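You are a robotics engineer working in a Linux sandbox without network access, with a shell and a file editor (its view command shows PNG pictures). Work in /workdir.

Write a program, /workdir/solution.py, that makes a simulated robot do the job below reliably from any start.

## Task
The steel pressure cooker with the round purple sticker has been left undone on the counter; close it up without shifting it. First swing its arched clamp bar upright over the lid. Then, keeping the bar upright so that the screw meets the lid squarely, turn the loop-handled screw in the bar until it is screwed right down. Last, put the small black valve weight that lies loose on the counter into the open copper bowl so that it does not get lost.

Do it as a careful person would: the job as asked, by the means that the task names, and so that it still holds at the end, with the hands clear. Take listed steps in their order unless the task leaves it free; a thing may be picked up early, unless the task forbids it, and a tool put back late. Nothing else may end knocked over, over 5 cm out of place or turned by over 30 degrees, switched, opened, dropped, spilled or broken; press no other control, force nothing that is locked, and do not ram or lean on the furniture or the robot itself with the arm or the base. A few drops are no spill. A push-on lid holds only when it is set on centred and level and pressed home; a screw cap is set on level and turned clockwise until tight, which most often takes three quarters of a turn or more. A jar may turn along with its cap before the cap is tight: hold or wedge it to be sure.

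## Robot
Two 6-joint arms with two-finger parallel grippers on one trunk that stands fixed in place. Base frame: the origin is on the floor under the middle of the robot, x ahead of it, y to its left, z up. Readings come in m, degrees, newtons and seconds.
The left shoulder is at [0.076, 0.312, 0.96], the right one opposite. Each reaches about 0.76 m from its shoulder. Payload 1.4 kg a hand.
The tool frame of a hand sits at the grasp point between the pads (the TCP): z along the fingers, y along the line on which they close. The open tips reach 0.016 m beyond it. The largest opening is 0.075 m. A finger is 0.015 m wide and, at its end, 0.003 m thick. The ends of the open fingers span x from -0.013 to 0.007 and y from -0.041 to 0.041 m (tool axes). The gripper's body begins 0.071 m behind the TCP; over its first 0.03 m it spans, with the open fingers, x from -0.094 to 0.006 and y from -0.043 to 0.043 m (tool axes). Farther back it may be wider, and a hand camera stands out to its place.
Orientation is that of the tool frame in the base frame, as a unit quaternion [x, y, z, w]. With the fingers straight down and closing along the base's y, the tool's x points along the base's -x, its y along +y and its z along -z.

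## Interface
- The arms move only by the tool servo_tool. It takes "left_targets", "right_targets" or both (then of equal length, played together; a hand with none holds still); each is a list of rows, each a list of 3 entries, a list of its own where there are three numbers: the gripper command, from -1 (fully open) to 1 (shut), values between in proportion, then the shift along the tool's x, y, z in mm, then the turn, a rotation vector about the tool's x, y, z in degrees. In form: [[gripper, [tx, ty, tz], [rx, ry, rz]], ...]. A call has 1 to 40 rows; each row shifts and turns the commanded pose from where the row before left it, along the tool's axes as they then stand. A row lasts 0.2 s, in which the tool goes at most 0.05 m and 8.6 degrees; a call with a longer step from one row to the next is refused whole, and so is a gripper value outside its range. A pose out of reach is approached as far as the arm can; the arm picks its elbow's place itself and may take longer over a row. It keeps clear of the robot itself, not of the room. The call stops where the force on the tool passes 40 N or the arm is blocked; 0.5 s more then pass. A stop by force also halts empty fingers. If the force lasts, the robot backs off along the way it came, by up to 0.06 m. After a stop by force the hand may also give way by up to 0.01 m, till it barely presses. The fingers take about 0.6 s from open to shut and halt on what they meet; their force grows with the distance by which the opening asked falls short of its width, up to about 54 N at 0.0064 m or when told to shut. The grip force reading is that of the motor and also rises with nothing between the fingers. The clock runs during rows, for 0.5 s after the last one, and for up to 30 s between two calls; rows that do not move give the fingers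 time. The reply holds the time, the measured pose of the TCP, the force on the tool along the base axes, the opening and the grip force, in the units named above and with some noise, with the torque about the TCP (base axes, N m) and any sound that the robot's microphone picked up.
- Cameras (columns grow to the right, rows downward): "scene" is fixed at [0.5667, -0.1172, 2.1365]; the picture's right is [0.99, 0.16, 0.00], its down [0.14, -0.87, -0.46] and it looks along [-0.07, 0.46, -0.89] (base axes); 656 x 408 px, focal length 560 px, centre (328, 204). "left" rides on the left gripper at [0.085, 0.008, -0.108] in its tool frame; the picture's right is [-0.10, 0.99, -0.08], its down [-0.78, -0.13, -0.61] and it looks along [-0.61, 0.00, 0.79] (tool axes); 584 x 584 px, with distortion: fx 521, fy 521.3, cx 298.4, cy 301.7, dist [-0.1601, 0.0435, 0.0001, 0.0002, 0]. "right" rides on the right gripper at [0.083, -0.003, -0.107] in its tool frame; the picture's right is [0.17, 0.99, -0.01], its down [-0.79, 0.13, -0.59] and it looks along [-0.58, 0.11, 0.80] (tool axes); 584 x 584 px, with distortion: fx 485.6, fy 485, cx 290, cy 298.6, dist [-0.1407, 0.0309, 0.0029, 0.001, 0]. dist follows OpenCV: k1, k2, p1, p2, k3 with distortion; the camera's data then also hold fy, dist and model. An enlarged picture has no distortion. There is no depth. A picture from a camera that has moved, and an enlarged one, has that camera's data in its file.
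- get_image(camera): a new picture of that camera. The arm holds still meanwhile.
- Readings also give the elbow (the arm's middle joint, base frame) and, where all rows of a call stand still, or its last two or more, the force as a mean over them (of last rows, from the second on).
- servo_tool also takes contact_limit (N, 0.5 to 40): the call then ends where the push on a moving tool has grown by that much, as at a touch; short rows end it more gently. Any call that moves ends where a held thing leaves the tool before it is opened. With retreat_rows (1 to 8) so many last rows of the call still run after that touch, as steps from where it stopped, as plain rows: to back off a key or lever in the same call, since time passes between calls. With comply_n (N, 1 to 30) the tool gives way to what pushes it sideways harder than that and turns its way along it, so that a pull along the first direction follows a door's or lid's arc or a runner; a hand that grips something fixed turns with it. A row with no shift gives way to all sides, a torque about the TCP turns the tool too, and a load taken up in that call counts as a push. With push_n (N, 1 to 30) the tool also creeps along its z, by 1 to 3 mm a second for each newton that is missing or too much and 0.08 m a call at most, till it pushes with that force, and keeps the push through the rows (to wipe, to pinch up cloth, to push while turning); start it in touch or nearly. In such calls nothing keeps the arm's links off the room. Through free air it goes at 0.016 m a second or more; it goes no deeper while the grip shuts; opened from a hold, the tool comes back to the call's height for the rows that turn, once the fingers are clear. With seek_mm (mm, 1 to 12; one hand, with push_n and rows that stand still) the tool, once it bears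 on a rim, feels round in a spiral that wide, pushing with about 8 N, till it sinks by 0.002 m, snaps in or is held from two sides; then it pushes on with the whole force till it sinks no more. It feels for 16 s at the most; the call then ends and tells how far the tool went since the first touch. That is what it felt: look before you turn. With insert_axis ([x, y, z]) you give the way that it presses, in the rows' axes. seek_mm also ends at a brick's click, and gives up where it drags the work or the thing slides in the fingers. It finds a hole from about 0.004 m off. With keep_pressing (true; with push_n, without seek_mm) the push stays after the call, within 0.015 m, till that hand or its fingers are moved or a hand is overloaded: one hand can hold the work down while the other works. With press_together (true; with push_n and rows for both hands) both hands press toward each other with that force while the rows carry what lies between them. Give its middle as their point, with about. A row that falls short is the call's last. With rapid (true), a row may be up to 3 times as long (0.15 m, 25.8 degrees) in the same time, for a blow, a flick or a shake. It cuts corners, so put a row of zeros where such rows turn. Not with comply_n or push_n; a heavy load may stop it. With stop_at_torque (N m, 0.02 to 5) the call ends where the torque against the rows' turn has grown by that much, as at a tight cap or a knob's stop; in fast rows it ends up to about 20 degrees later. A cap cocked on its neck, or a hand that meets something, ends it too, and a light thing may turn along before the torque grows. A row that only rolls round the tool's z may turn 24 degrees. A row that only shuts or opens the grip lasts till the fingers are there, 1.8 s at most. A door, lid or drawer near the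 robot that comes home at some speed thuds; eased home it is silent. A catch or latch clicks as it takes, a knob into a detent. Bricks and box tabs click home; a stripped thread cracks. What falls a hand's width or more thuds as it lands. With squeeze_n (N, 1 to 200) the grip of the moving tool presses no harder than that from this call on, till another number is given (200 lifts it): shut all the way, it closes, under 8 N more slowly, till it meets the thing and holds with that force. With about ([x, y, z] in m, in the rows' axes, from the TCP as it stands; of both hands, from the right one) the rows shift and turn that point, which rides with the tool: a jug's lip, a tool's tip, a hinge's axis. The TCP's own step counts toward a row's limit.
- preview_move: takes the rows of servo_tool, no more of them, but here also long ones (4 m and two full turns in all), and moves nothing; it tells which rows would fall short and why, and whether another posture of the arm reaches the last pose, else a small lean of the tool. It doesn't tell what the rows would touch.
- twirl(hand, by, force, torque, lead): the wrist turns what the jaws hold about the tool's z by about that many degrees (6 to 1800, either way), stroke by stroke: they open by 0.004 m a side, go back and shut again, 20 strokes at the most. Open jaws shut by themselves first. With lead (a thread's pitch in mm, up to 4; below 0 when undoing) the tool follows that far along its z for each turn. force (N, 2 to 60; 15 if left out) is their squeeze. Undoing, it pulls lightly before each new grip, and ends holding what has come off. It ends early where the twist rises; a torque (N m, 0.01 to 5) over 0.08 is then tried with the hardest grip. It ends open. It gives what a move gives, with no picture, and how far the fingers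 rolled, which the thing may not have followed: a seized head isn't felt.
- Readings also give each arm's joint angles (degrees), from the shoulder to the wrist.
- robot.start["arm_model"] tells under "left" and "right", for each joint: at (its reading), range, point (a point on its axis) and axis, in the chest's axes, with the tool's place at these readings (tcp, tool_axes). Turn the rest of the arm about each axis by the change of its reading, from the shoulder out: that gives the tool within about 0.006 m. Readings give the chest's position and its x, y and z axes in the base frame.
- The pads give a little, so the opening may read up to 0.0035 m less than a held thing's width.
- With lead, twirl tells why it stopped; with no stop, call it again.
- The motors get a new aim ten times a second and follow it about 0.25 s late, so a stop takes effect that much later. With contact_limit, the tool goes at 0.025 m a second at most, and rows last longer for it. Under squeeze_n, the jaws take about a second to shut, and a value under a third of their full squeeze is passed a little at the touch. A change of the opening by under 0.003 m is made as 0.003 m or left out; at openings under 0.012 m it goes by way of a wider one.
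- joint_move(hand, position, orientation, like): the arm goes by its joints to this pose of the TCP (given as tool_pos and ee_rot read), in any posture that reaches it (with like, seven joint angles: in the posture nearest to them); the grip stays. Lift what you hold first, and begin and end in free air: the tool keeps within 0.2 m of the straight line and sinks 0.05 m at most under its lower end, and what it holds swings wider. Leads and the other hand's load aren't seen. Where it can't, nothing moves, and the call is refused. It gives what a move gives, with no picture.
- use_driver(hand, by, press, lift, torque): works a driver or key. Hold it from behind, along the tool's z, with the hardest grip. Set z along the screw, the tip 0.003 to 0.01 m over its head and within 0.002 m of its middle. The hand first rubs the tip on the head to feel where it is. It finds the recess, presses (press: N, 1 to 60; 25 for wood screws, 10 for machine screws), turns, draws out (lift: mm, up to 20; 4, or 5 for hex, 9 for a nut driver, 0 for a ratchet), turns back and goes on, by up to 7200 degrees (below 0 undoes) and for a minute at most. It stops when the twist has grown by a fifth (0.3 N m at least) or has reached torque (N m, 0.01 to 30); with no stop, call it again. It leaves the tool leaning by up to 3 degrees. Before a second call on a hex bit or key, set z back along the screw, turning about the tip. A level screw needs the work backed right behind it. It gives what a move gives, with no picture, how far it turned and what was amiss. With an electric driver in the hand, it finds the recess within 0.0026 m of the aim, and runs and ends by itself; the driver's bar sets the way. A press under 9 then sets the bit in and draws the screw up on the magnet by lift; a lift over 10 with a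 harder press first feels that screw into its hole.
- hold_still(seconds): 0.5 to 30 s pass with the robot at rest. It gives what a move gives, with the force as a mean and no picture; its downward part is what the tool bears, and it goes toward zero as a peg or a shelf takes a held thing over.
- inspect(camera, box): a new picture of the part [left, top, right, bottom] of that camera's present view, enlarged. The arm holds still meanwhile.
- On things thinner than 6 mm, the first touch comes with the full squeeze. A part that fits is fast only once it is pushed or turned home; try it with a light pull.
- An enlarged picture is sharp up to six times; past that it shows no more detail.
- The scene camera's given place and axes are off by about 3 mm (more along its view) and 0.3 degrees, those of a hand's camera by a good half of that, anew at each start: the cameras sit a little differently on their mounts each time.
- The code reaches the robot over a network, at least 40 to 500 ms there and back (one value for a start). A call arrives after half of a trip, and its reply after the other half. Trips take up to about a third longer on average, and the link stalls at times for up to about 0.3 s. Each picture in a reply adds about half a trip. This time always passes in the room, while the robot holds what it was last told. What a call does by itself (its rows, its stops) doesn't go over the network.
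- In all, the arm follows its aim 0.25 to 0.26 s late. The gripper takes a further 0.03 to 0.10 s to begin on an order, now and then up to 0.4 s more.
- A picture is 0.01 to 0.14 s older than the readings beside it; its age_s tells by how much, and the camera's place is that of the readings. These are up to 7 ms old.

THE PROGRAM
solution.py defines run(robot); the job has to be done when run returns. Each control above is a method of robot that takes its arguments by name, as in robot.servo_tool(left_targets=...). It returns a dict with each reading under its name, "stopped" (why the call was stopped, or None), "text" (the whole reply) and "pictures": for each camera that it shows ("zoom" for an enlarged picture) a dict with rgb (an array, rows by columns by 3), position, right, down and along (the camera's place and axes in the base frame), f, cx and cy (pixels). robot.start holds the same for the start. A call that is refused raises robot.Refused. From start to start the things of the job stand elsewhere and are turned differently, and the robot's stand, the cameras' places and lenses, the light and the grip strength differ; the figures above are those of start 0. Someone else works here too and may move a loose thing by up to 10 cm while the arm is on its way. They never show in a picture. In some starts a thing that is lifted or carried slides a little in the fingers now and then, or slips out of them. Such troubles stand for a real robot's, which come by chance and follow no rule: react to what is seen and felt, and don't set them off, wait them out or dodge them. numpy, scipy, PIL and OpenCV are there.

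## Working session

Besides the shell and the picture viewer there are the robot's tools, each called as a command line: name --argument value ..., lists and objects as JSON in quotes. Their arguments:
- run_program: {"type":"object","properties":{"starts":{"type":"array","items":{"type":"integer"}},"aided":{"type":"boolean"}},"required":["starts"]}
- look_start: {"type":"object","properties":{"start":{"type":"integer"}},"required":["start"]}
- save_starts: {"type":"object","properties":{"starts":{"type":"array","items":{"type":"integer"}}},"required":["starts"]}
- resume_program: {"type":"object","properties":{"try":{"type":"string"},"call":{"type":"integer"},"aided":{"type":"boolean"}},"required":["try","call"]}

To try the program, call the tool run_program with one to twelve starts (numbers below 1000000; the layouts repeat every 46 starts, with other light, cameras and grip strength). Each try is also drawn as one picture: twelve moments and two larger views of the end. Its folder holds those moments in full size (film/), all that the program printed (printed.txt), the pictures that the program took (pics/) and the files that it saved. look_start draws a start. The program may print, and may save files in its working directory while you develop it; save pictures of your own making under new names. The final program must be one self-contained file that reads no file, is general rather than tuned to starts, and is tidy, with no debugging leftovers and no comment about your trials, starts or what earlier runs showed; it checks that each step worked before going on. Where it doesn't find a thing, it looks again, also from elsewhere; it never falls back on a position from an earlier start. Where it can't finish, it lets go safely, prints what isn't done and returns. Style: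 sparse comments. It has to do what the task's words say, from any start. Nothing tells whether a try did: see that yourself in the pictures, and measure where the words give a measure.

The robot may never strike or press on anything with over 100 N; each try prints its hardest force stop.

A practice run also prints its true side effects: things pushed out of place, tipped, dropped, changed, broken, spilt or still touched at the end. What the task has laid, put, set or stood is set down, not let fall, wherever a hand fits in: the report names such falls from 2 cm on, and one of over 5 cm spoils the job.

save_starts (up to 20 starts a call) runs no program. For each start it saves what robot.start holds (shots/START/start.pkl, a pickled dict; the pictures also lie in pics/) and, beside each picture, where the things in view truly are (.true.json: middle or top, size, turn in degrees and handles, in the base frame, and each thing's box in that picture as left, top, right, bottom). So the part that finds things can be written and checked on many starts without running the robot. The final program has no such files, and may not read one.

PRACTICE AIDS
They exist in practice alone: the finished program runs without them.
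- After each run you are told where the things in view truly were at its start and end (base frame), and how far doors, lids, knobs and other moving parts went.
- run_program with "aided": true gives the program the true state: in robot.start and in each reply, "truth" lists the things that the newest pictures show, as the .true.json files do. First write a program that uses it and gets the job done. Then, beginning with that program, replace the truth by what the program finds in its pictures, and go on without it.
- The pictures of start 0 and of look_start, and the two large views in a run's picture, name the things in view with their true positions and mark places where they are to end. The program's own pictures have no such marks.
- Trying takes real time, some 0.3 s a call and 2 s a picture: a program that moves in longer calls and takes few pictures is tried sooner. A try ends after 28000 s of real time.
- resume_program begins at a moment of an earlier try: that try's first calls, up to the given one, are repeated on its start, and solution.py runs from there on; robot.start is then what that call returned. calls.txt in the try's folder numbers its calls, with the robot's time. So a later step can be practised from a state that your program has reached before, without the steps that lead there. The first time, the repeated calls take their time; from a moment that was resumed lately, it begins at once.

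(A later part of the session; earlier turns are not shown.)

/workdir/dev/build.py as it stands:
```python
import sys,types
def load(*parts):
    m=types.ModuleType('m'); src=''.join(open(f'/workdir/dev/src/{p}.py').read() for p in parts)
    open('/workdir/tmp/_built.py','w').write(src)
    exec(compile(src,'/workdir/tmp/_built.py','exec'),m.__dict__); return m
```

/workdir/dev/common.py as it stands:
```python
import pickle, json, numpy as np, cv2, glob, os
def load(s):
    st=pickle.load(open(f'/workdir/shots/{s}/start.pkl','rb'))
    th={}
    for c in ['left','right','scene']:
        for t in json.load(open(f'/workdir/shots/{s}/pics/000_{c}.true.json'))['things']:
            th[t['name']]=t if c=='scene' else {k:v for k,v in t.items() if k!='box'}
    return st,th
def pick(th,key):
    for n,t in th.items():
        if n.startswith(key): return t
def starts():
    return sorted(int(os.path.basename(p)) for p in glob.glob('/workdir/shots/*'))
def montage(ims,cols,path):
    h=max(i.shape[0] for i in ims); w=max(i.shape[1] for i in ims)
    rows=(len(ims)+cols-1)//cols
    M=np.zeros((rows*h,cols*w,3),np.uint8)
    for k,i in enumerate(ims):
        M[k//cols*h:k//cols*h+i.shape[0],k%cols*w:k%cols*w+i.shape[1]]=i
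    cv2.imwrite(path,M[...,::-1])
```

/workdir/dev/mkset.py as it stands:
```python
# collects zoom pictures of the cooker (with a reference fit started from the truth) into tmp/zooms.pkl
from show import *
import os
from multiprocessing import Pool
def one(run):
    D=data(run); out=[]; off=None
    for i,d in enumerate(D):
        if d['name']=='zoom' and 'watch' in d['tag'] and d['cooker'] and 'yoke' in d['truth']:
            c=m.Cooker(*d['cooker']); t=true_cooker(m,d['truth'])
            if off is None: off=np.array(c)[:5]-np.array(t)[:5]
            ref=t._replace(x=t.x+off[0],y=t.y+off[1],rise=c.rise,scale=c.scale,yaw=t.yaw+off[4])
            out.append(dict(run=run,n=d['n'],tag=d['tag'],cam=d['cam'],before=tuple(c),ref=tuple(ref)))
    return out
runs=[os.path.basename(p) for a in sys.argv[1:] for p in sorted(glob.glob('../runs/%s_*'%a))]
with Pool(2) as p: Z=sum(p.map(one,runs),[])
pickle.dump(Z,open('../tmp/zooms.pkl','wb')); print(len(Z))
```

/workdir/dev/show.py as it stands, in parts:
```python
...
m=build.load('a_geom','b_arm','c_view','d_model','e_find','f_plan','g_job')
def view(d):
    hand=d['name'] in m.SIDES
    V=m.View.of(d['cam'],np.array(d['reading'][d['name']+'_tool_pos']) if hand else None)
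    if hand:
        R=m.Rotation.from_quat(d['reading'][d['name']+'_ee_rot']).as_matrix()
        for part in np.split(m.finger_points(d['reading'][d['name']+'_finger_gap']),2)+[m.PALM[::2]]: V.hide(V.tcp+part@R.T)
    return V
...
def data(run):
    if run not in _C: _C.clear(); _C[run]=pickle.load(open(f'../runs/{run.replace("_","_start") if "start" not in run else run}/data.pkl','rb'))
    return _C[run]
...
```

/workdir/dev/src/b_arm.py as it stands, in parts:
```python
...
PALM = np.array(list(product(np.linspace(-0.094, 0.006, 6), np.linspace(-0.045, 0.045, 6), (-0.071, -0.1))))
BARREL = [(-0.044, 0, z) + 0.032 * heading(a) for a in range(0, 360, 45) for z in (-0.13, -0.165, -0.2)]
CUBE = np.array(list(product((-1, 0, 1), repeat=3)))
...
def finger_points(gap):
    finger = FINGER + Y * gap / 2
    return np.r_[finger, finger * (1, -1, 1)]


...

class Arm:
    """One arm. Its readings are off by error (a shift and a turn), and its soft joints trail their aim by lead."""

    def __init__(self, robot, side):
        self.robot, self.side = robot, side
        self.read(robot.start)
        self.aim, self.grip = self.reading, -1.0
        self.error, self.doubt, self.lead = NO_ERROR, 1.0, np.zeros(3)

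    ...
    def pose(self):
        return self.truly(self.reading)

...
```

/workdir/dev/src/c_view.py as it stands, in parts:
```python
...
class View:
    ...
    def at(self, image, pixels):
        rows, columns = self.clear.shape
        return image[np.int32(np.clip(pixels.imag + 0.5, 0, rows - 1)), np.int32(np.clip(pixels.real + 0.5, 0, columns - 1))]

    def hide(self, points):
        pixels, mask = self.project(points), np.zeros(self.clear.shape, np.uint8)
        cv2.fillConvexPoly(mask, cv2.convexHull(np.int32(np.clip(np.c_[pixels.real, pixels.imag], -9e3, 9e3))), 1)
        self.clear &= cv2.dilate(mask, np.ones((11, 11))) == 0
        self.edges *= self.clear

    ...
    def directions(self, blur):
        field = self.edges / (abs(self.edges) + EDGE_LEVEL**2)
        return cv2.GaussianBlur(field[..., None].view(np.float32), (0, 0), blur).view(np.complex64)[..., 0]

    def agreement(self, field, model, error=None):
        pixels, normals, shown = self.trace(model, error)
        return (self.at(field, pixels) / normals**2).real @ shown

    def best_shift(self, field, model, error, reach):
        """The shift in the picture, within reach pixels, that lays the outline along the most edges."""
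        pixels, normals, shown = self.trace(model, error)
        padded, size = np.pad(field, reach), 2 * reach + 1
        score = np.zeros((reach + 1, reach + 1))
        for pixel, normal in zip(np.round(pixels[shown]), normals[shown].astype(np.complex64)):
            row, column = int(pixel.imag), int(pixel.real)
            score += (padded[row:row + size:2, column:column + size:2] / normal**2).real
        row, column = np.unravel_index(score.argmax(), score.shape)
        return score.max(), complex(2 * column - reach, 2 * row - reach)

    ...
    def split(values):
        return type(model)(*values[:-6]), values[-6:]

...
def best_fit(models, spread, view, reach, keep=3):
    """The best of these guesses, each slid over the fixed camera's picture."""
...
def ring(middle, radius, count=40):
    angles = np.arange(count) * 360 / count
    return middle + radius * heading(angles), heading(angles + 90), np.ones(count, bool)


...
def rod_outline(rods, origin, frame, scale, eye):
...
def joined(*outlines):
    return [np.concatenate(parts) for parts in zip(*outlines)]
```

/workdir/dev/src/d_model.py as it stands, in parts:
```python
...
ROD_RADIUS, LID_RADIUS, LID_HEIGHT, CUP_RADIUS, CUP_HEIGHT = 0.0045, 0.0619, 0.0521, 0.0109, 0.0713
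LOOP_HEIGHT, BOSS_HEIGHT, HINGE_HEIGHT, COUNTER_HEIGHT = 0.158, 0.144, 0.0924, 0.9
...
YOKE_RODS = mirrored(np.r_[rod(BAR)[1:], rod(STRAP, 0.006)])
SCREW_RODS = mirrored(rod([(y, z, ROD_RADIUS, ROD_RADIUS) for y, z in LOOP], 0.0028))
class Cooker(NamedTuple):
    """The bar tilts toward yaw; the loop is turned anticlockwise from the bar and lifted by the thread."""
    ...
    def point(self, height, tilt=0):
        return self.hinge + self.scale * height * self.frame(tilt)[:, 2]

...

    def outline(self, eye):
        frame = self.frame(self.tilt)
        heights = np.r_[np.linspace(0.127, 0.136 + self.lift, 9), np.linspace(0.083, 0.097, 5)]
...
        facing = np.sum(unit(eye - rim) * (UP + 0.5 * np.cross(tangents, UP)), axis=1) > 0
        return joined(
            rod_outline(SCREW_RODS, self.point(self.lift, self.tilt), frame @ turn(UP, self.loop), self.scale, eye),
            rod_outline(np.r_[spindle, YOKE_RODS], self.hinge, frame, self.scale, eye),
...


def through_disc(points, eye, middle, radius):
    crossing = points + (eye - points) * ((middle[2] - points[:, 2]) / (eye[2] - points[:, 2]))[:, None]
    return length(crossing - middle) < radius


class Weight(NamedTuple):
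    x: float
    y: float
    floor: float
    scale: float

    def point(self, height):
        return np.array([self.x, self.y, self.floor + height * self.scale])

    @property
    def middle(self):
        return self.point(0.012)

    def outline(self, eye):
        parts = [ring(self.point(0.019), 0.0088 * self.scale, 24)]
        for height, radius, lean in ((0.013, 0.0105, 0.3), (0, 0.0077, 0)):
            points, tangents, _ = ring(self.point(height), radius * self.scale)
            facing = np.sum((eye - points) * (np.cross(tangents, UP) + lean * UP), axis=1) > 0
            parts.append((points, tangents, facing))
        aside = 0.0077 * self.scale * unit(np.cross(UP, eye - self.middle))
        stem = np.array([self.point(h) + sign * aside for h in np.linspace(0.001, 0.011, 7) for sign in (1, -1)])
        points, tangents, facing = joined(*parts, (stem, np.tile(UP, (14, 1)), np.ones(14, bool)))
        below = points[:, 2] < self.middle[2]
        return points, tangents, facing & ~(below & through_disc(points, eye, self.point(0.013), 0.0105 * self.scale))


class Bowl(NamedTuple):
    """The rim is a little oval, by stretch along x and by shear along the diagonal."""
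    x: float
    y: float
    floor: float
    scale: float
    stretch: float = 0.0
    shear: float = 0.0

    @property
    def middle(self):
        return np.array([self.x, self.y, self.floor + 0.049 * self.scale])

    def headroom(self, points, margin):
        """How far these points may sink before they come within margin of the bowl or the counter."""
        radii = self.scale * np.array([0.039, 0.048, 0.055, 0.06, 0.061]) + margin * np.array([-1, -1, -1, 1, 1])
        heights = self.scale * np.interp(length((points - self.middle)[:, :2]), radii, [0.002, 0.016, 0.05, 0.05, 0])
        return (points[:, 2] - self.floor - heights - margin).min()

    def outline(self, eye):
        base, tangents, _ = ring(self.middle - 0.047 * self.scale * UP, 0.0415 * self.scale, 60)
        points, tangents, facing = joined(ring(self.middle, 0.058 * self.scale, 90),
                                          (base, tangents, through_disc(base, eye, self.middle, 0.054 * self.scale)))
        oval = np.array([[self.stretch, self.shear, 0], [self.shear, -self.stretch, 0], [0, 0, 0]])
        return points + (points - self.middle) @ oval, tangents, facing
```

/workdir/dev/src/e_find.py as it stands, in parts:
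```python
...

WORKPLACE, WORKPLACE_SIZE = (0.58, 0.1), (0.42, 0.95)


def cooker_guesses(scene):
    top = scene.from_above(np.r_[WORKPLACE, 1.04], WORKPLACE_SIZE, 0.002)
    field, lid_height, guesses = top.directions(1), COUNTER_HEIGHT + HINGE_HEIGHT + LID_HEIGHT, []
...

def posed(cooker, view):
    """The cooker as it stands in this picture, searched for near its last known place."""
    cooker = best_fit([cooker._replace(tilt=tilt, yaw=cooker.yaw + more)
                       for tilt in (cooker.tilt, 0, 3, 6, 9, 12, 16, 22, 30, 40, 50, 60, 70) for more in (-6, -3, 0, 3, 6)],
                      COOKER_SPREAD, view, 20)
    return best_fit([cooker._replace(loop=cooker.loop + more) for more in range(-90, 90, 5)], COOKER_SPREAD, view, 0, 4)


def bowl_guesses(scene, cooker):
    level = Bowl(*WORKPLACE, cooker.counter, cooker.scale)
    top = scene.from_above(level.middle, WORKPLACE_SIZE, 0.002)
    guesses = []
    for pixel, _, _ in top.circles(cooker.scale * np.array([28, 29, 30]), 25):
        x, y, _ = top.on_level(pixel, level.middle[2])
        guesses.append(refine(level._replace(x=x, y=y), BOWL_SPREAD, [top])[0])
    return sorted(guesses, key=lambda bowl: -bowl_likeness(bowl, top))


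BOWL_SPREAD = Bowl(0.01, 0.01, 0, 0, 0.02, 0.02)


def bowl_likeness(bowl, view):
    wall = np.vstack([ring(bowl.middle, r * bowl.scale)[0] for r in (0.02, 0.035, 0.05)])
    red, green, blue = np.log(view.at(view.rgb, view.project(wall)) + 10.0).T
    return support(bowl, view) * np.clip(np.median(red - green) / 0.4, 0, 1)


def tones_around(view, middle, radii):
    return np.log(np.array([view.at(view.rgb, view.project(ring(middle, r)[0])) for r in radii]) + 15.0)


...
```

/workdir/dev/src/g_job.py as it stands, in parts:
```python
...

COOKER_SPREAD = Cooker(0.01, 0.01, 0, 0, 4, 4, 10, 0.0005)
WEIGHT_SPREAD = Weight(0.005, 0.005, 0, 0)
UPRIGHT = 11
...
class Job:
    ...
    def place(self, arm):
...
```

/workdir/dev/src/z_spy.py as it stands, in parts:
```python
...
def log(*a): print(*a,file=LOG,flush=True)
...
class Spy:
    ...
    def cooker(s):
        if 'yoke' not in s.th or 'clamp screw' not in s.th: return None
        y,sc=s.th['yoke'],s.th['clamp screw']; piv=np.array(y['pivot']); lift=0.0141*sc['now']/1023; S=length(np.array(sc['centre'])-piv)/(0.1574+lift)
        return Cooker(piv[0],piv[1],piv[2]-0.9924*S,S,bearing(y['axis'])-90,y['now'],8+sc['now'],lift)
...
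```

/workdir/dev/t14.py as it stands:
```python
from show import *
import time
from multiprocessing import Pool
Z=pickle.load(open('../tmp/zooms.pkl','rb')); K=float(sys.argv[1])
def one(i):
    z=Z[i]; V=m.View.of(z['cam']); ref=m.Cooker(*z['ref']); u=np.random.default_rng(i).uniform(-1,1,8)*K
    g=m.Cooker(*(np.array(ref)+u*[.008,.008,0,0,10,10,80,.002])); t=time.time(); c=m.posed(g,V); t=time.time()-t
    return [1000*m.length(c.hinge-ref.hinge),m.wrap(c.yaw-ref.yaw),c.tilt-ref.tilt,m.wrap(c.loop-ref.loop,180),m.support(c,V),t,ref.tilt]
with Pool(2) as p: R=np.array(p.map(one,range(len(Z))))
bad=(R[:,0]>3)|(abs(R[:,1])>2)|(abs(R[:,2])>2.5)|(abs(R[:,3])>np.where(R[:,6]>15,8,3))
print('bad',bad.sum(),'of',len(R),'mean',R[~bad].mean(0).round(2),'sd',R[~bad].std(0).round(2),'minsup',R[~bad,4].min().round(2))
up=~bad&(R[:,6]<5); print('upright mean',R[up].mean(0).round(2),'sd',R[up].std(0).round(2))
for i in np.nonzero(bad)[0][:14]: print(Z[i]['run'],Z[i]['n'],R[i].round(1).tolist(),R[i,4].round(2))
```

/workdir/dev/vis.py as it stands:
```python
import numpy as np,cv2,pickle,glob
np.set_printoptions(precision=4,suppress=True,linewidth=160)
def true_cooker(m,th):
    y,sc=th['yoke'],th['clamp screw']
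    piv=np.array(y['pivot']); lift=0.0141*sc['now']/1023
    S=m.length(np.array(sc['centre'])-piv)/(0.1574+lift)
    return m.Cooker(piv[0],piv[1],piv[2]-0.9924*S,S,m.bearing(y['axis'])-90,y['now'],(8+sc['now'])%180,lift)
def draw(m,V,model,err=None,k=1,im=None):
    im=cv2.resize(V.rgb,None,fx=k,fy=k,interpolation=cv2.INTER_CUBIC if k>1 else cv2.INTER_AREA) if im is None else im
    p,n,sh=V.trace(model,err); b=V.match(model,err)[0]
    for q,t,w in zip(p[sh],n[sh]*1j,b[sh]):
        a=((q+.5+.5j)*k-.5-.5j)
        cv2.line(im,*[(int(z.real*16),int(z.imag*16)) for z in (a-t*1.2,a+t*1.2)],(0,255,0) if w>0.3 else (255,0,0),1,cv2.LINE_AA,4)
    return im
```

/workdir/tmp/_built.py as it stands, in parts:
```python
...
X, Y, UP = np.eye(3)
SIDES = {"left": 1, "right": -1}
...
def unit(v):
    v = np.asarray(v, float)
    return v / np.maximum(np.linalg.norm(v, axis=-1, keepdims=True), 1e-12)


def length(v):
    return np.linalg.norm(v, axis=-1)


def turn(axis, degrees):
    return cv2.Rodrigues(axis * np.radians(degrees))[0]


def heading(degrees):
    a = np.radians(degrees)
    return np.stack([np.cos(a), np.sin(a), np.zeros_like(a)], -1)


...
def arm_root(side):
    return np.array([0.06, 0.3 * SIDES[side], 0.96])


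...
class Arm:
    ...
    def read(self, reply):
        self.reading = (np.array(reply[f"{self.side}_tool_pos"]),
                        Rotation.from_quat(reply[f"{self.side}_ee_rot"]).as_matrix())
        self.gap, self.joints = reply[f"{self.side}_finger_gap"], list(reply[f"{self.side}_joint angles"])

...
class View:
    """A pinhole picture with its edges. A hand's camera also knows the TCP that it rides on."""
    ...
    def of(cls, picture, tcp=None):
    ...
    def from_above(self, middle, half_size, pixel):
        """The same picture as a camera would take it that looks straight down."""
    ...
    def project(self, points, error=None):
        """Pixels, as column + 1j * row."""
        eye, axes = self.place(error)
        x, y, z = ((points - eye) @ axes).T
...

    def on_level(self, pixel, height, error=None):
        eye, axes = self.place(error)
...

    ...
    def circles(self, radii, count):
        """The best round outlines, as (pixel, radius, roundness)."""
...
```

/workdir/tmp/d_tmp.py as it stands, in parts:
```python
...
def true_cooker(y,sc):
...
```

```bash
cd /workdir/dev; python3 - <<'E'
p='src/d_model.py'; s=open(p).read()
a=s.index("    def outline(self, eye):\n        frame = self.frame(self.tilt)"); b=s.index("def through_disc")
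s=s[:a]+'''    def lid_outline(self, eye):
        rim, tangents, _ = ring(self.point(LID_HEIGHT), LID_RADIUS * self.scale, 70)
        facing = np.sum(unit(eye - rim) * (UP + 0.5 * np.cross(tangents, UP)), axis=1) > 0
        return joined((rim, tangents, facing), ring(self.point(CUP_HEIGHT), CUP_RADIUS * self.scale, 14))

    def yoke_outline(self, eye):
        heights = np.r_[np.linspace(0.127, 0.136 + self.lift, 9), np.linspace(0.083, 0.097, 5)]
        spindle = np.array([(0, 0, z, ROD_RADIUS, ROD_RADIUS, 0, 0, 1) for z in heights])
        return rod_outline(np.r_[spindle, YOKE_RODS], self.hinge, self.frame(self.tilt), self.scale, eye)

    def outline(self, eye):
        frame = self.frame(self.tilt) @ turn(UP, self.loop)
        return joined(rod_outline(SCREW_RODS, self.point(self.lift, self.tilt), frame, self.scale, eye),
                      self.yoke_outline(eye), self.lid_outline(eye))


class Lid(Cooker):
    outline = Cooker.lid_outline


class Yoke(Cooker):
    outline = Cooker.yoke_outline


'''+s[b:]
open(p,'w').write(s)
p='src/e_find.py'; s=open(p).read()
a=s.index("def posed"); b=s.index("def bowl_guesses")
s=s[:a]+'''def posed(cooker, view, leeway=18):
    """The cooker as it stands in this picture, searched for part by part near its last known place."""
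    lid, field = best_fit([Lid(*cooker)], LID_SPREAD, view, 40), view.directions(2)
    yokes = [Yoke(*lid)._replace(yaw=lid.yaw + more, tilt=tilt)
             for more in range(-leeway, leeway + 1, 2) for tilt in range(0, 72, 2)]
    models = [Cooker(*yoke)._replace(loop=yoke.loop + more)
              for yoke in view.likeliest(field, yokes, 12) for more in range(-90, 90, 6)]
    return best_fit(view.likeliest(field, models, 8), COOKER_SPREAD, view, 2, 8)


'''+s[b:]
s=s.replace("WORKPLACE, WORKPLACE_SIZE = (0.58, 0.1), (0.42, 0.95)\n","""WORKPLACE, WORKPLACE_SIZE = (0.58, 0.1), (0.42, 0.95)
LID_SPREAD = Cooker(0.01, 0.01, 0, 0, 0, 0, 0, 0)
COOKER_SPREAD = Cooker(0.01, 0.01, 0, 0, 4, 4, 10, 0)
BOWL_SPREAD = Bowl(0.01, 0.01, 0, 0, 0.02, 0.02)
""").replace("BOWL_SPREAD = Bowl(0.01, 0.01, 0, 0, 0.02, 0.02)\n\n\ndef bowl_likeness","def bowl_likeness")
open(p,'w').write(s)
p='src/g_job.py'; s=open(p).read()
s=s.replace("COOKER_SPREAD = Cooker(0.01, 0.01, 0, 0, 4, 4, 10, 0.0005)\n",""); open(p,'w').write(s)
p='src/c_view.py'; s=open(p).read()
s=s.replace('''    def best_shift(self''','''    def likeliest(self, field, models, count):
        return sorted(models, key=lambda model: self.agreement(field, model))[-count:]

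    def best_shift(self''')
open(p,'w').write(s)
E
export OMP_NUM_THREADS=1 OPENBLAS_NUM_THREADS=1; python3 t14.py 1
```

```text
bad 27 of 138 mean [ 0.72  0.12  0.22 -0.06  0.57  0.93 28.23] sd [ 0.46  0.38  0.46  1.    0.07  0.08 28.79] minsup 0.39
upright mean [1.01 0.06 0.14 0.33 0.54 0.95 0.92] sd [0.43 0.38 0.29 0.74 0.07 0.09 1.14]
014_start14 32 [1.1, -0.4, -0.3, 22.4, 0.4, 1.0, 11.2] 0.39
014_start14 35 [29.6, -4.1, 0.5, 51.1, 0.3, 1.0, 2.3] 0.32
014_start14 37 [29.4, -12.2, 3.4, -73.7, 0.3, 0.9, -0.0] 0.3
014_start15 33 [0.8, 26.3, 49.7, 16.8, 0.3, 0.9, 5.7] 0.26
014_start9 56 [1.5, -17.0, 54.7, -81.1, 0.2, 1.0, 6.7] 0.22
015_start13 22 [0.3, 0.0, 0.6, -48.8, 0.6, 1.0, 69.9] 0.58
015_start15 36 [0.8, 21.0, 47.4, 20.3, 0.2, 0.9, 8.8] 0.22
015_start20 39 [0.9, 1.9, 42.1, 8.7, 0.2, 0.9, 9.2] 0.24
015_start20 42 [1.0, 4.1, 40.9, -12.9, 0.3, 0.9, 1.4] 0.25
015_start20 45 [1.0, 3.1, 42.4, -0.3, 0.2, 0.9, -0.0] 0.24
015_start28 42 [0.8, -20.6, 48.6, -45.5, 0.2, 1.0, 1.2] 0.2
015_start32 25 [0.3, -0.1, 0.6, -34.4, 0.6, 0.7, 70.0] 0.59
015_start32 27 [0.6, -0.7, 0.6, -27.4, 0.5, 0.9, 65.6] 0.55
015_start32 39 [1.0, -17.6, 41.8, -51.1, 0.3, 1.0, 2.4] 0.29
```

```bash
cd /workdir/dev; python3 - <<'E'
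p='src/e_find.py'; s=open(p).read()
a=s.index("def posed"); b=s.index("def bowl_guesses")
s=s[:a]+'''def posed(cooker, view, leeway=18):
    """The cooker as it stands in this picture, searched for part by part near its last known place."""
    lids = [Lid(*cooker)._replace(x=cooker.x + x, y=cooker.y + y) for x, y in product((-0.008, 0, 0.008), repeat=2)]
    lid, field = best_fit(lids, LID_SPREAD, view, 12, 9), view.directions(2)
    yokes = [Yoke(*lid)._replace(yaw=lid.yaw + more, tilt=tilt)
             for more in range(-leeway, leeway + 1, 2) for tilt in range(0, 72, 2)]
    yokes = view.likeliest(field, yokes, 8, lambda a, b: abs(a.yaw - b.yaw) + abs(a.tilt - b.tilt) > 7)
    models = [Cooker(*yoke)._replace(loop=yoke.loop + more) for yoke in yokes for more in range(-90, 90, 4)]
    models = view.likeliest(field, models, 8, lambda a, b: length(np.subtract(a, b)) > 9)
    return best_fit(models, COOKER_SPREAD, view, 0, 8)


'''+s[b:]
open(p,'w').write(s)
p='src/c_view.py'; s=open(p).read()
a=s.index("    def likeliest"); b=s.index("    def best_shift")
s=s[:a]+'''    def likeliest(self, field, models, count, differ):
        ranked, kept = sorted(models, key=lambda model: -self.agreement(field, model)), []
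        while ranked and len(kept) < count:
            kept.append(ranked[0])
            ranked = [model for model in ranked if differ(model, kept[-1])]
        return kept

'''+s[b:]
s=s.replace("        return (self.at(field, pixels) / normals**2).real @ shown\n","        return (self.at(field, pixels) / normals**2).real @ shown / np.sqrt(shown.sum() + 10)\n")
open(p,'w').write(s)
p='src/b_arm.py'; s=open(p).read()
s=s.replace('''class Arm:''','''def hand_parts(pose, gap):
    """The fingers and the hand's body, each as a convex cloud of points."""
    return [pose[0] + part @ pose[1].T for part in (*np.split(finger_points(gap), 2), PALM, BARREL)]


class Arm:''').replace("BARREL = [(-0.044, 0, z) + 0.032 * heading(a) for a in range(0, 360, 45) for z in (-0.13, -0.165, -0.2)]","BARREL = np.array([(-0.044, 0, z) + 0.032 * heading(a) for a in range(0, 360, 45) for z in (-0.13, -0.165, -0.2)])")
open(p,'w').write(s)
s=open('mkset.py').read()
s=s.replace("ref=tuple(ref)))","ref=tuple(ref),hands=[((np.array(d['reading'][k+'_tool_pos'])+e[:3],m.turn(e[3:],1)@m.Rotation.from_quat(d['reading'][k+'_ee_rot']).as_matrix()),g) for k,(e,_,g) in d['arms'].items()]))")
open('mkset.py','w').write(s)
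s=open('t14.py').read()
s=s.replace("    g=m.Cooker","    for h in z['hands']:\n        for part in m.hand_parts(*h): V.hide(part)\n    g=m.Cooker").replace("np.where(R[:,6]>15,8,3)","np.where(R[:,6]>15,99,3)").replace("    return [1000","    if len(sys.argv)>2: return cv2.resize(draw(m,V,c,None,.5,cv2.resize(np.uint8(V.rgb*(0.6+0.4*V.clear[...,None])+np.array([0,0,60])*~V.clear[...,None]),None,fx=.5,fy=.5,interpolation=cv2.INTER_AREA)),None,fx=1,fy=1)\n    return [1000").replace("with Pool(2)","if len(sys.argv)>2: montage([one(int(i)) for i in sys.argv[2:]],3,'../tmp/a.png'); sys.exit()\nwith Pool(2)").replace("print(Z[i]['run']","print(i,Z[i]['run']")
open('t14.py','w').write(s)
E
export OMP_NUM_THREADS=1 OPENBLAS_NUM_THREADS=1;python3 mkset.py 014 015; python3 t14.py 1; python3 -c "
import pickle; z=pickle.load(open('../tmp/zooms.pkl','rb'))[0]['cam']; print(z['rgb'].shape,z['f'])"
```

```text
138
bad 8 of 138 mean [ 0.69  0.05  0.23 -4.22  0.61  1.03 27.52] sd [ 0.45  0.51  0.48 13.85  0.06  0.1  28.71] minsup 0.48
upright mean [ 0.97 -0.01  0.12  0.18  0.59  1.01  0.92] sd [0.42 0.4  0.3  0.86 0.05 0.12 1.13]
25 014_start9 66 [1.8, 0.1, 0.6, 4.9, 0.5, 1.1, 2.1] 0.52
59 015_start15 39 [0.7, -10.7, -0.2, 11.0, 0.4, 1.1, 1.2] 0.44
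66 015_start20 39 [1.0, 0.8, 0.4, 71.8, 0.7, 1.1, 9.2] 0.69
69 015_start20 52 [1.0, 0.3, 0.3, -3.0, 0.6, 1.1, 0.8] 0.56
84 015_start32 39 [1.7, 1.5, 1.9, -9.0, 0.5, 1.0, 2.4] 0.53
85 015_start32 42 [2.0, 0.7, 0.8, -5.5, 0.6, 0.9, 0.7] 0.59
99 015_start37 35 [0.5, 3.1, 2.5, 62.1, 0.5, 1.0, 24.8] 0.51
110 015_start4 41 [1.0, -0.3, 2.1, 6.5, 0.6, 1.1, 1.6] 0.56
(408, 656, 3) 1321.8
```

```bash
cd /workdir/dev; sed -i 's/None,.5,cv2.resize(np.uint8(\(.*\)),None,fx=.5,fy=.5,interpolation=cv2.INTER_AREA)),None,fx=1,fy=1)/None,1,np.uint8(\1))[30:380,150:510],None,fx=1,fy=1)/; s/,3,.\.\.\/tmp/,4,'"'"'..\/tmp/' t14.py; python3 t14.py 1 25 59 66 69 84 85 99 110
```

```text
(no output)
```

View /workdir/tmp/a.png

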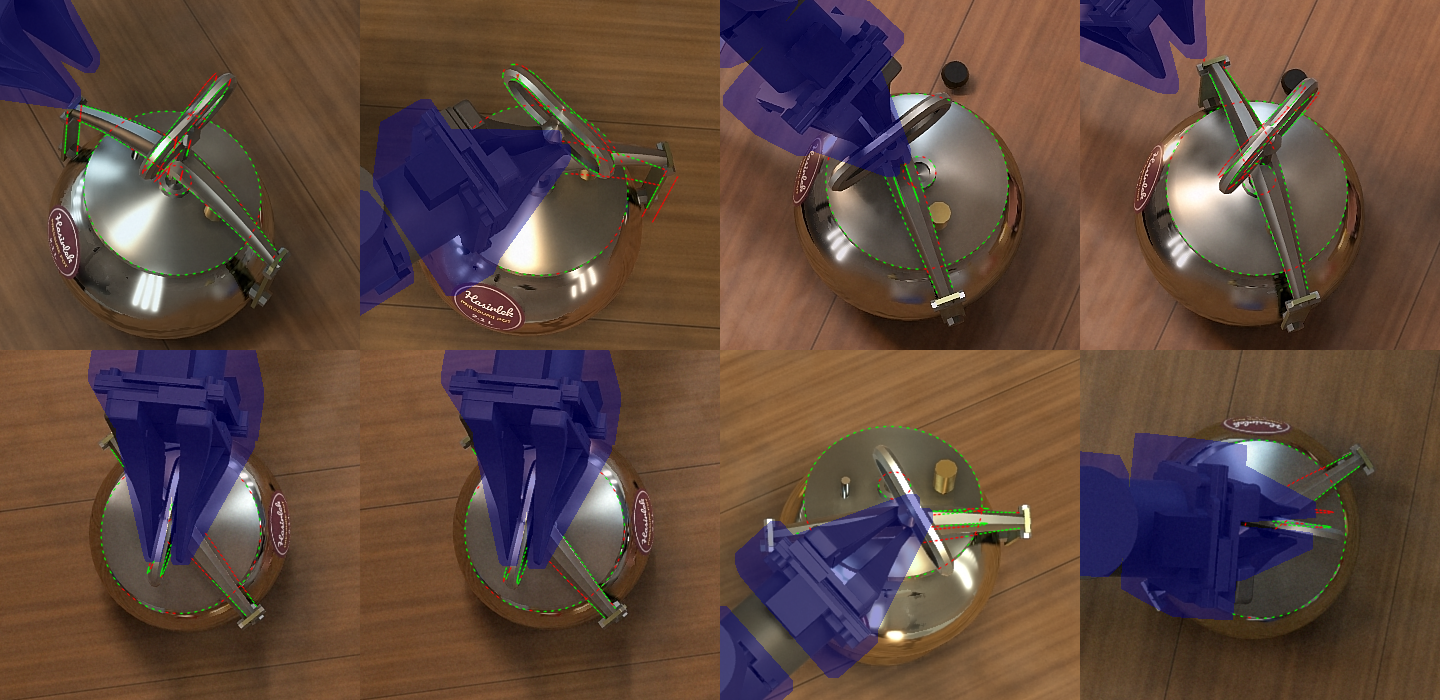

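```bash
cd /workdir/dev; python3 - <<'E'
p='src/e_find.py'; s=open(p).read()
s=s.replace("COOKER_SPREAD = Cooker(0.01, 0.01, 0, 0, 4, 4, 10, 0)","COOKER_SPREAD = Cooker(0.01, 0.01, 0, 0, 4, 4, 10, 0.002)")
s=s.replace("BOWL_SPREAD = Bowl(0.01, 0.01, 0, 0, 0.02, 0.02)\n","BOWL_SPREAD = Bowl(0.01, 0.01, 0, 0, 0.02, 0.02)\nWEIGHT_SPREAD = Weight(0.005, 0.005, 0, 0, 10)\n")
a=s.index("def tones_around")
s=s[:a]+'''def warmth(rgb):
    return np.maximum(np.float32(rgb[..., 0]) - rgb[..., 2], 0) + 5


def blackness(weight, view):
    """From 0 to 1: how plainly a dark, colourless thing lies here, with wood or copper around it."""
    radii = weight.scale * np.r_[0.002:0.0085:0.001, 0.016:0.0225:0.001]
    colours = np.array([view.at(view.rgb, view.project(ring(weight.middle, radius)[0])) for radius in radii])
    inside, around = np.split(colours + 0.0, 2)
    cold = 1 - np.percentile(warmth(inside), 70) / np.percentile(warmth(around), 30)
    dark = 1 - (np.percentile(inside[..., 0], 15) + 5) / (np.median(around[..., 0]) + 5)
    return max(cold, 0) * np.clip(0.6 + dark, 0, 1)


def weight_guesses(view, level, half_size):
    """Black spots of the weight's size around this place, likeliest first."""
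    top = view.from_above(level.middle, half_size, 0.0015)
    warm = warmth(top.rgb)
    lack = cv2.medianBlur(np.uint8(warm.clip(0, 255)), 31) / cv2.GaussianBlur(warm, (0, 0), 3.5)
    rows, columns = np.nonzero((lack == cv2.dilate(lack, np.ones((11, 11)))) & (lack > 1.25))
    places = [top.on_level(pixel, level.middle[2]) for pixel in columns + 1j * rows]
    spots = [level._replace(x=place[0], y=place[1]) for place in places if view.at(view.clear, view.project(place))]
    return [spot for black, spot in sorted((blackness(spot, top), spot) for spot in spots)[::-1] if black > 0.25]


def weight_poses(weight):
    return [weight._replace(yaw=yaw, lean=lean) for yaw, lean in [(0, 0), (0, 180), *product(range(0, 360, 20), [80])]]


'''
open(p,'w').write(s)
p='src/d_model.py'; s=open(p).read()
a=s.index("class Weight"); b=s.index("class Bowl")
s=s[:a]+'''class Weight(NamedTuple):
    """A stem with a wider head; it leans toward yaw when it has fallen over."""
    x: float
    y: float
    floor: float
    scale: float
    yaw: float = 0.0
    lean: float = 0.0

    @property
    def middle(self):
        return np.array([self.x, self.y, self.floor + 0.0095 * self.scale])

    @property
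    def frame(self):
        return turn(UP, self.yaw) @ turn(Y, self.lean)

    def outline(self, eye):
        eye, parts = (eye - self.middle) @ self.frame / self.scale, []
        for height, radius, slope in ((0.0095, 0.0088, 0.3), (0.0035, 0.0105, 0.3), (-0.0095, 0.0077, 0)):
            points, tangents, _ = ring(height * UP, radius, 32)
            on_flank = np.sum((eye - points) * (np.cross(tangents, UP) + slope * UP), axis=1) > 0
            parts.append((points, tangents, on_flank | ((eye[2] > height) == (height > 0.009))))
        aside = 0.0077 * unit(np.cross(UP, eye))
        stem = np.array([height * UP + sign * aside for height in np.linspace(-0.0085, 0.0015, 7) for sign in (1, -1)])
        points, tangents, facing = joined(*parts, (stem, np.tile(UP, (14, 1)), np.ones(14, bool)))
        hidden = (points[:, 2] < 0.003) & (eye[2] > 0.004) & through_disc(points, eye, 0.0035 * UP, 0.0105)
        return self.middle + self.scale * points @ self.frame.T, tangents @ self.frame.T, facing & ~hidden


'''+s[b:]
open(p,'w').write(s)
s=open('t14.py').read(); s=s.replace("m.hand_parts(*h):","m.hand_parts(*h)[2:]:"); open('t14.py','w').write(s)
E
cat > t15.py <<'E'
from show import *
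from common import *
from multiprocessing import Pool
import time
def rank(V,c,wp,tag):
    t=time.time(); G=m.weight_guesses(V,m.Weight(*m.WORKPLACE,c.counter,c.scale),m.WORKPLACE_SIZE); t=time.time()-t
    G=[g for g in G if min(m.length(g.middle-m.arm_root(s)) for s in m.SIDES)<0.8]
    top=lambda g:V.from_above(g.middle,(.04,.04),.0015)
    k=[i for i,g in enumerate(G) if m.length(g.middle[:2]-wp[:2])<0.02]; B=[m.blackness(g,top(g)) for g in G]
    return tag,k[0] if k else -1,len(G),round(B[k[0]],2) if k else 0,round(max([b for i,b in enumerate(B) if i not in k]+[0]),2),round(t,1)
def one(s):
    st,th=load(s); T={k:pick(th,k) for k in ('yoke','clamp screw','pressure cooker valve')}
    return rank(m.View.of(st['pictures']['scene']),true_cooker(m,T),np.array(T['pressure cooker valve']['centre']),s)
with Pool(2) as p: R=p.map(one,range(60))
print([tuple(map(float,r)) for r in sorted(R,key=lambda r:r[3]-r[4])[:10]]); print(np.median(np.array(R),0))
d=[d for d in data('014_9') if d['name']=='scene'][-1]; print(rank(view(d),m.Cooker(*d['cooker']),np.array(d['truth']['pressure cooker valve']['centre']),'lying'))
for run in ['014_14','014_15','014_9']+[os.path.basename(p) for p in glob.glob('../runs/015_*')]:
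    D=data(run); o=[]
    for i,d in enumerate(D):
        if d['name']=='zoom' and d['tag'].endswith('find_bowl'):
            b=m.Bowl(*D[min(i+1,len(D)-1)]['bowl']); V=view(d); G=[g for g in m.weight_guesses(V,m.Weight(*b[:4]),(.08,.08)) if m.length((g.middle-b.middle)[:2])<0.045]
            o.append([round(float(m.blackness(g,V)),2) for g in G])
    print(run,o,end='; ')
E
export OMP_NUM_THREADS=1 OPENBLAS_NUM_THREADS=1; python3 t14.py 1; python3 t15.py
```

```text
bad 13 of 138 mean [ 0.67  0.08  0.3  -2.33  0.58  1.14 28.48] sd [ 0.44  0.44  0.43  9.74  0.07  0.1  28.91] minsup 0.4
upright mean [0.96 0.07 0.14 0.24 0.55 1.12 0.89] sd [0.4  0.42 0.3  0.9  0.06 0.1  1.13]
18 014_start15 33 [0.6, -2.1, -0.9, 1.4, 0.5, 1.4, 5.7] 0.47
22 014_start9 56 [1.4, 2.8, 1.4, -2.2, 0.5, 1.2, 6.7] 0.51
25 014_start9 66 [1.8, 0.1, 0.6, 4.9, 0.5, 1.1, 2.1] 0.52
42 015_start0 41 [0.5, -1.9, -0.9, 3.8, 0.4, 1.1, 1.4] 0.43
59 015_start15 39 [0.5, -10.8, -0.3, 11.4, 0.4, 1.1, 1.2] 0.37
69 015_start20 52 [1.0, 0.3, 0.3, -3.1, 0.6, 1.1, 0.8] 0.56
83 015_start32 36 [0.3, -17.8, -2.4, 17.9, 0.5, 1.2, 9.3] 0.48
84 015_start32 39 [0.2, -4.4, -2.1, 10.4, 0.4, 1.1, 2.4] 0.39
92 015_start34 36 [0.2, 4.0, 2.8, -3.4, 0.6, 1.2, 9.3] 0.6
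109 015_start4 38 [0.6, -0.3, 0.4, -7.0, 0.5, 1.1, 9.2] 0.51
110 015_start4 41 [0.9, 3.6, -1.5, 7.2, 0.4, 1.0, 1.6] 0.44
127 015_start7 37 [0.8, 0.1, 0.2, -3.5, 0.5, 1.2, 1.9] 0.49
135 015_start9 38 [0.7, 3.3, 1.5, -3.0, 0.5, 1.1, 8.7] 0.46
[(10.0, -1.0, 21.0, 0.0, 0.88, 0.3), (6.0, -1.0, 19.0, 0.0, 0.86, 0.3), (31.0, 19.0, 22.0, 0.25, 0.89, 0.3), (32.0, 7.0, 19.0, 0.42, 0.9, 0.3), (56.0, 3.0, 20.0, 0.52, 0.8, 0.3), (33.0, 4.0, 13.0, 0.32, 0.6, 0.2), (16.0, 3.0, 19.0, 0.64, 0.89, 0.3), (40.0, 3.0, 19.0, 0.58, 0.79, 0.3), (3.0, 2.0, 23.0, 0.68, 0.88, 0.3), (30.0, 3.0, 19.0, 0.72, 0.9, 0.3)]
[29.5   0.   19.    0.73  0.73  0.3 ]
('lying', 0, 10, np.float64(0.68), np.float64(0.63), 0.2)
014_14 [[], [], [], [0.7]]; 014_15 [[], [], []]; 014_9 [[], [], [], []]; 015_start0 [[0.27]]; 015_start37 [[]]; 015_start32 [[]]; 015_start34 [[]]; 015_start13 [[]]; 015_start44 [[]]; 015_start28 [[]]; 015_start15 [[]]; 015_start20 [[]]; 015_start7 [[0.29]]; 015_start9 [[]]; 015_start4 [[]]; 
```

```bash
cd /workdir/dev; cat > t16.py <<'E'
from show import *
from common import *
ims=[]
for s in map(int,sys.argv[1:]):
    st,th=load(s); T={k:pick(th,k) for k in ('yoke','clamp screw','pressure cooker valve')}; V=m.View.of(st['pictures']['scene']); c=true_cooker(m,T)
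    G=[g for g in m.weight_guesses(V,m.Weight(*m.WORKPLACE,c.counter,c.scale),m.WORKPLACE_SIZE) if min(m.length(g.middle-m.arm_root(s)) for s in m.SIDES)<0.8]
    for q in [np.array(T['pressure cooker valve']['centre'])]+[g.middle for g in G[:3]]:
        ims.append(cv2.resize(V.from_above(q,(.045,.045),.0015).rgb,(120,120),interpolation=cv2.INTER_CUBIC))
montage(ims,12,'../tmp/a.png')
E
python3 t16.py 10 6 31 32 56 33 16 40 3
```

```text
(no output)
```

View /workdir/tmp/a.png

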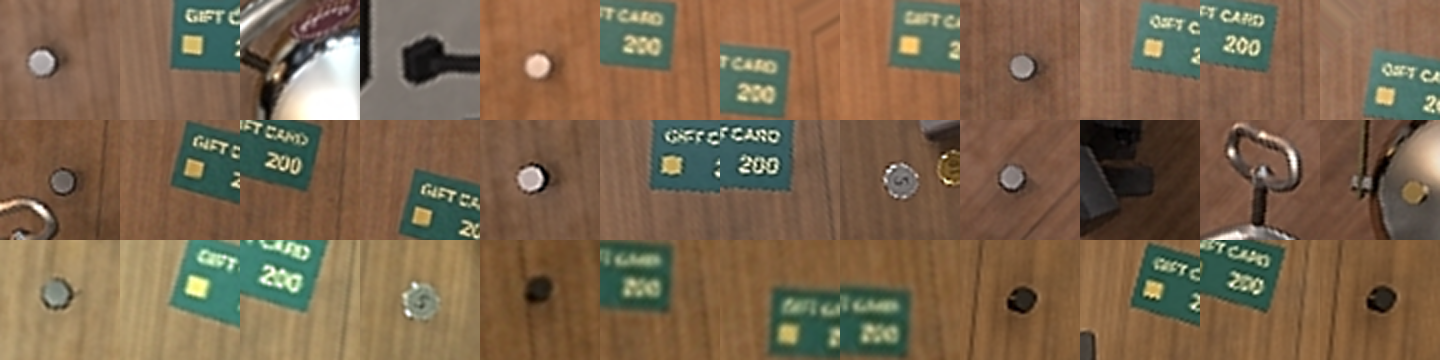

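```bash
cd /workdir/dev; python3 - <<'E'
p='src/e_find.py'; s=open(p).read()
a=s.index("def warmth")
s=s[:a]+'''def colours_around(view, middle, radii):
    return np.array([view.at(view.rgb, view.project(ring(middle, radius)[0])) for radius in radii], float)


def hue(colours):
    tones = np.log(colours + 15)
    return tones - tones.mean(-1, keepdims=True)


def warmth(colours):
    return np.maximum(np.float32(colours[..., 0]) - colours[..., 2], 0) + 5


def darkness(weight, view):
    """How much darker than the ground the head's flank is; glare may make its top look bright."""
    light = np.log(colours_around(view, weight.head, weight.scale * np.r_[0.007:0.0115:0.0005, 0.018]).max(-1) + 15)
    return np.median(light[-1]) - np.percentile(light[:-1].min(0), 60)


def blackness(weight, view):
    """From 0 to 1: how plainly a dark, colourless thing lies here, with wood or copper around it."""
    inside, around = (colours_around(view, weight.middle, weight.scale * np.linspace(first, first + 0.006, 7))
                      for first in (0.002, 0.016))
    cold = 1 - np.percentile(warmth(inside), 70) / np.percentile(warmth(around), 30)
    dark = 1 - (np.percentile(inside[..., 0], 15) + 5) / (np.median(around[..., 0]) + 5)
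    return max(cold, 0) * np.clip(2 * dark, 0, 1)


def black_spots(top, level):
    warm = warmth(top.rgb)
    lack = cv2.medianBlur(np.uint8(warm.clip(0, 255)), 31) / cv2.GaussianBlur(warm, (0, 0), 3.5)
    rows, columns = np.nonzero((lack == cv2.dilate(lack, np.ones((11, 11)))) & (lack > 1.25))
    spots = [level.moved_to(top.on_level(pixel, level.middle[2])) for pixel in columns + 1j * rows]
    return [(blackness(spot, top), spot) for spot in spots]


def weight_guesses(view, cooker):
    """Round or black spots of the weight's size with the counter's colour all around, likeliest first."""
    level = Weight(*WORKPLACE, cooker.counter, cooker.scale)
    top = view.from_above(level.head, WORKPLACE_SIZE, 0.0015)
    spots = [(0.7 * black, spot) for black, spot in black_spots(top, level)]
    for pixel, _, roundness in top.circles(cooker.scale * np.array([5.8, 6.5, 7.2]), 150):
        spot = level.moved_to(top.on_level(pixel, level.head[2]))
        spots.append((roundness * (0.5 + np.clip(darkness(spot, top), 0, 0.5)), spot))
    wood = np.median(hue(colours_around(view, cooker.point(-HINGE_HEIGHT), (0.13, 0.15, 0.17))), (0, 1))

    def likeness(score, spot):
        ground = hue(colours_around(top, spot.head, (0.018, 0.024, 0.03)))
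        return score * np.exp(-(length(ground - wood) / 0.2)**2).mean()

    kept = []
    for score, spot in sorted(((likeness(score, spot), spot) for score, spot in spots), reverse=True):
        in_reach = min(length(spot.middle - arm_root(side)) for side in SIDES) < 0.8
        if (score > 0.15 and in_reach and view.at(view.clear, view.project(spot.middle))
                and all(length(spot.middle - other.middle) > 0.015 for other in kept)):
            kept.append(spot)
    return kept


def weight_poses(weight):
    return [weight._replace(yaw=yaw, lean=lean) for yaw, lean in [(0, 0), (0, 180), *product(range(0, 360, 20), [80])]]


'''
open(p,'w').write(s)
p='src/d_model.py'; s=open(p).read()
s=s.replace('''    @property
    def frame(self):
        return turn(UP, self.yaw) @ turn(Y, self.lean)
''','''    @property
    def frame(self):
        return turn(UP, self.yaw) @ turn(Y, self.lean)

    @property
    def head(self):
        return self.middle + 0.0065 * self.scale * self.frame[:, 2]

    def moved_to(self, place):
        return self._replace(x=place[0], y=place[1])
''')
open(p,'w').write(s)
E
cat > t15.py <<'E'
from show import *
from common import *
from multiprocessing import Pool
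def rank(V,c,wp,tag):
    G=m.weight_guesses(V,c); k=[i for i,g in enumerate(G) if m.length(g.middle[:2]-wp[:2])<0.02]
    return tag,k[0] if k else -1,len(G)
def one(s):
    st,th=load(s); T={k:pick(th,k) for k in ('yoke','clamp screw','pressure cooker valve')}
    return rank(m.View.of(st['pictures']['scene']),true_cooker(m,T),np.array(T['pressure cooker valve']['centre']),s)
with Pool(2) as p: R=p.map(one,range(60))
print([r for r in R if r[1]], np.median(np.array(R),0))
d=[d for d in data('014_9') if d['name']=='scene'][-1]; print(rank(view(d),m.Cooker(*d['cooker']),np.array(d['truth']['pressure cooker valve']['centre']),'lying'))
E
export OMP_NUM_THREADS=1 OPENBLAS_NUM_THREADS=1; python3 t15.py
```

```text
[] [29.5  0.  12. ]
('lying', 0, 14)
```

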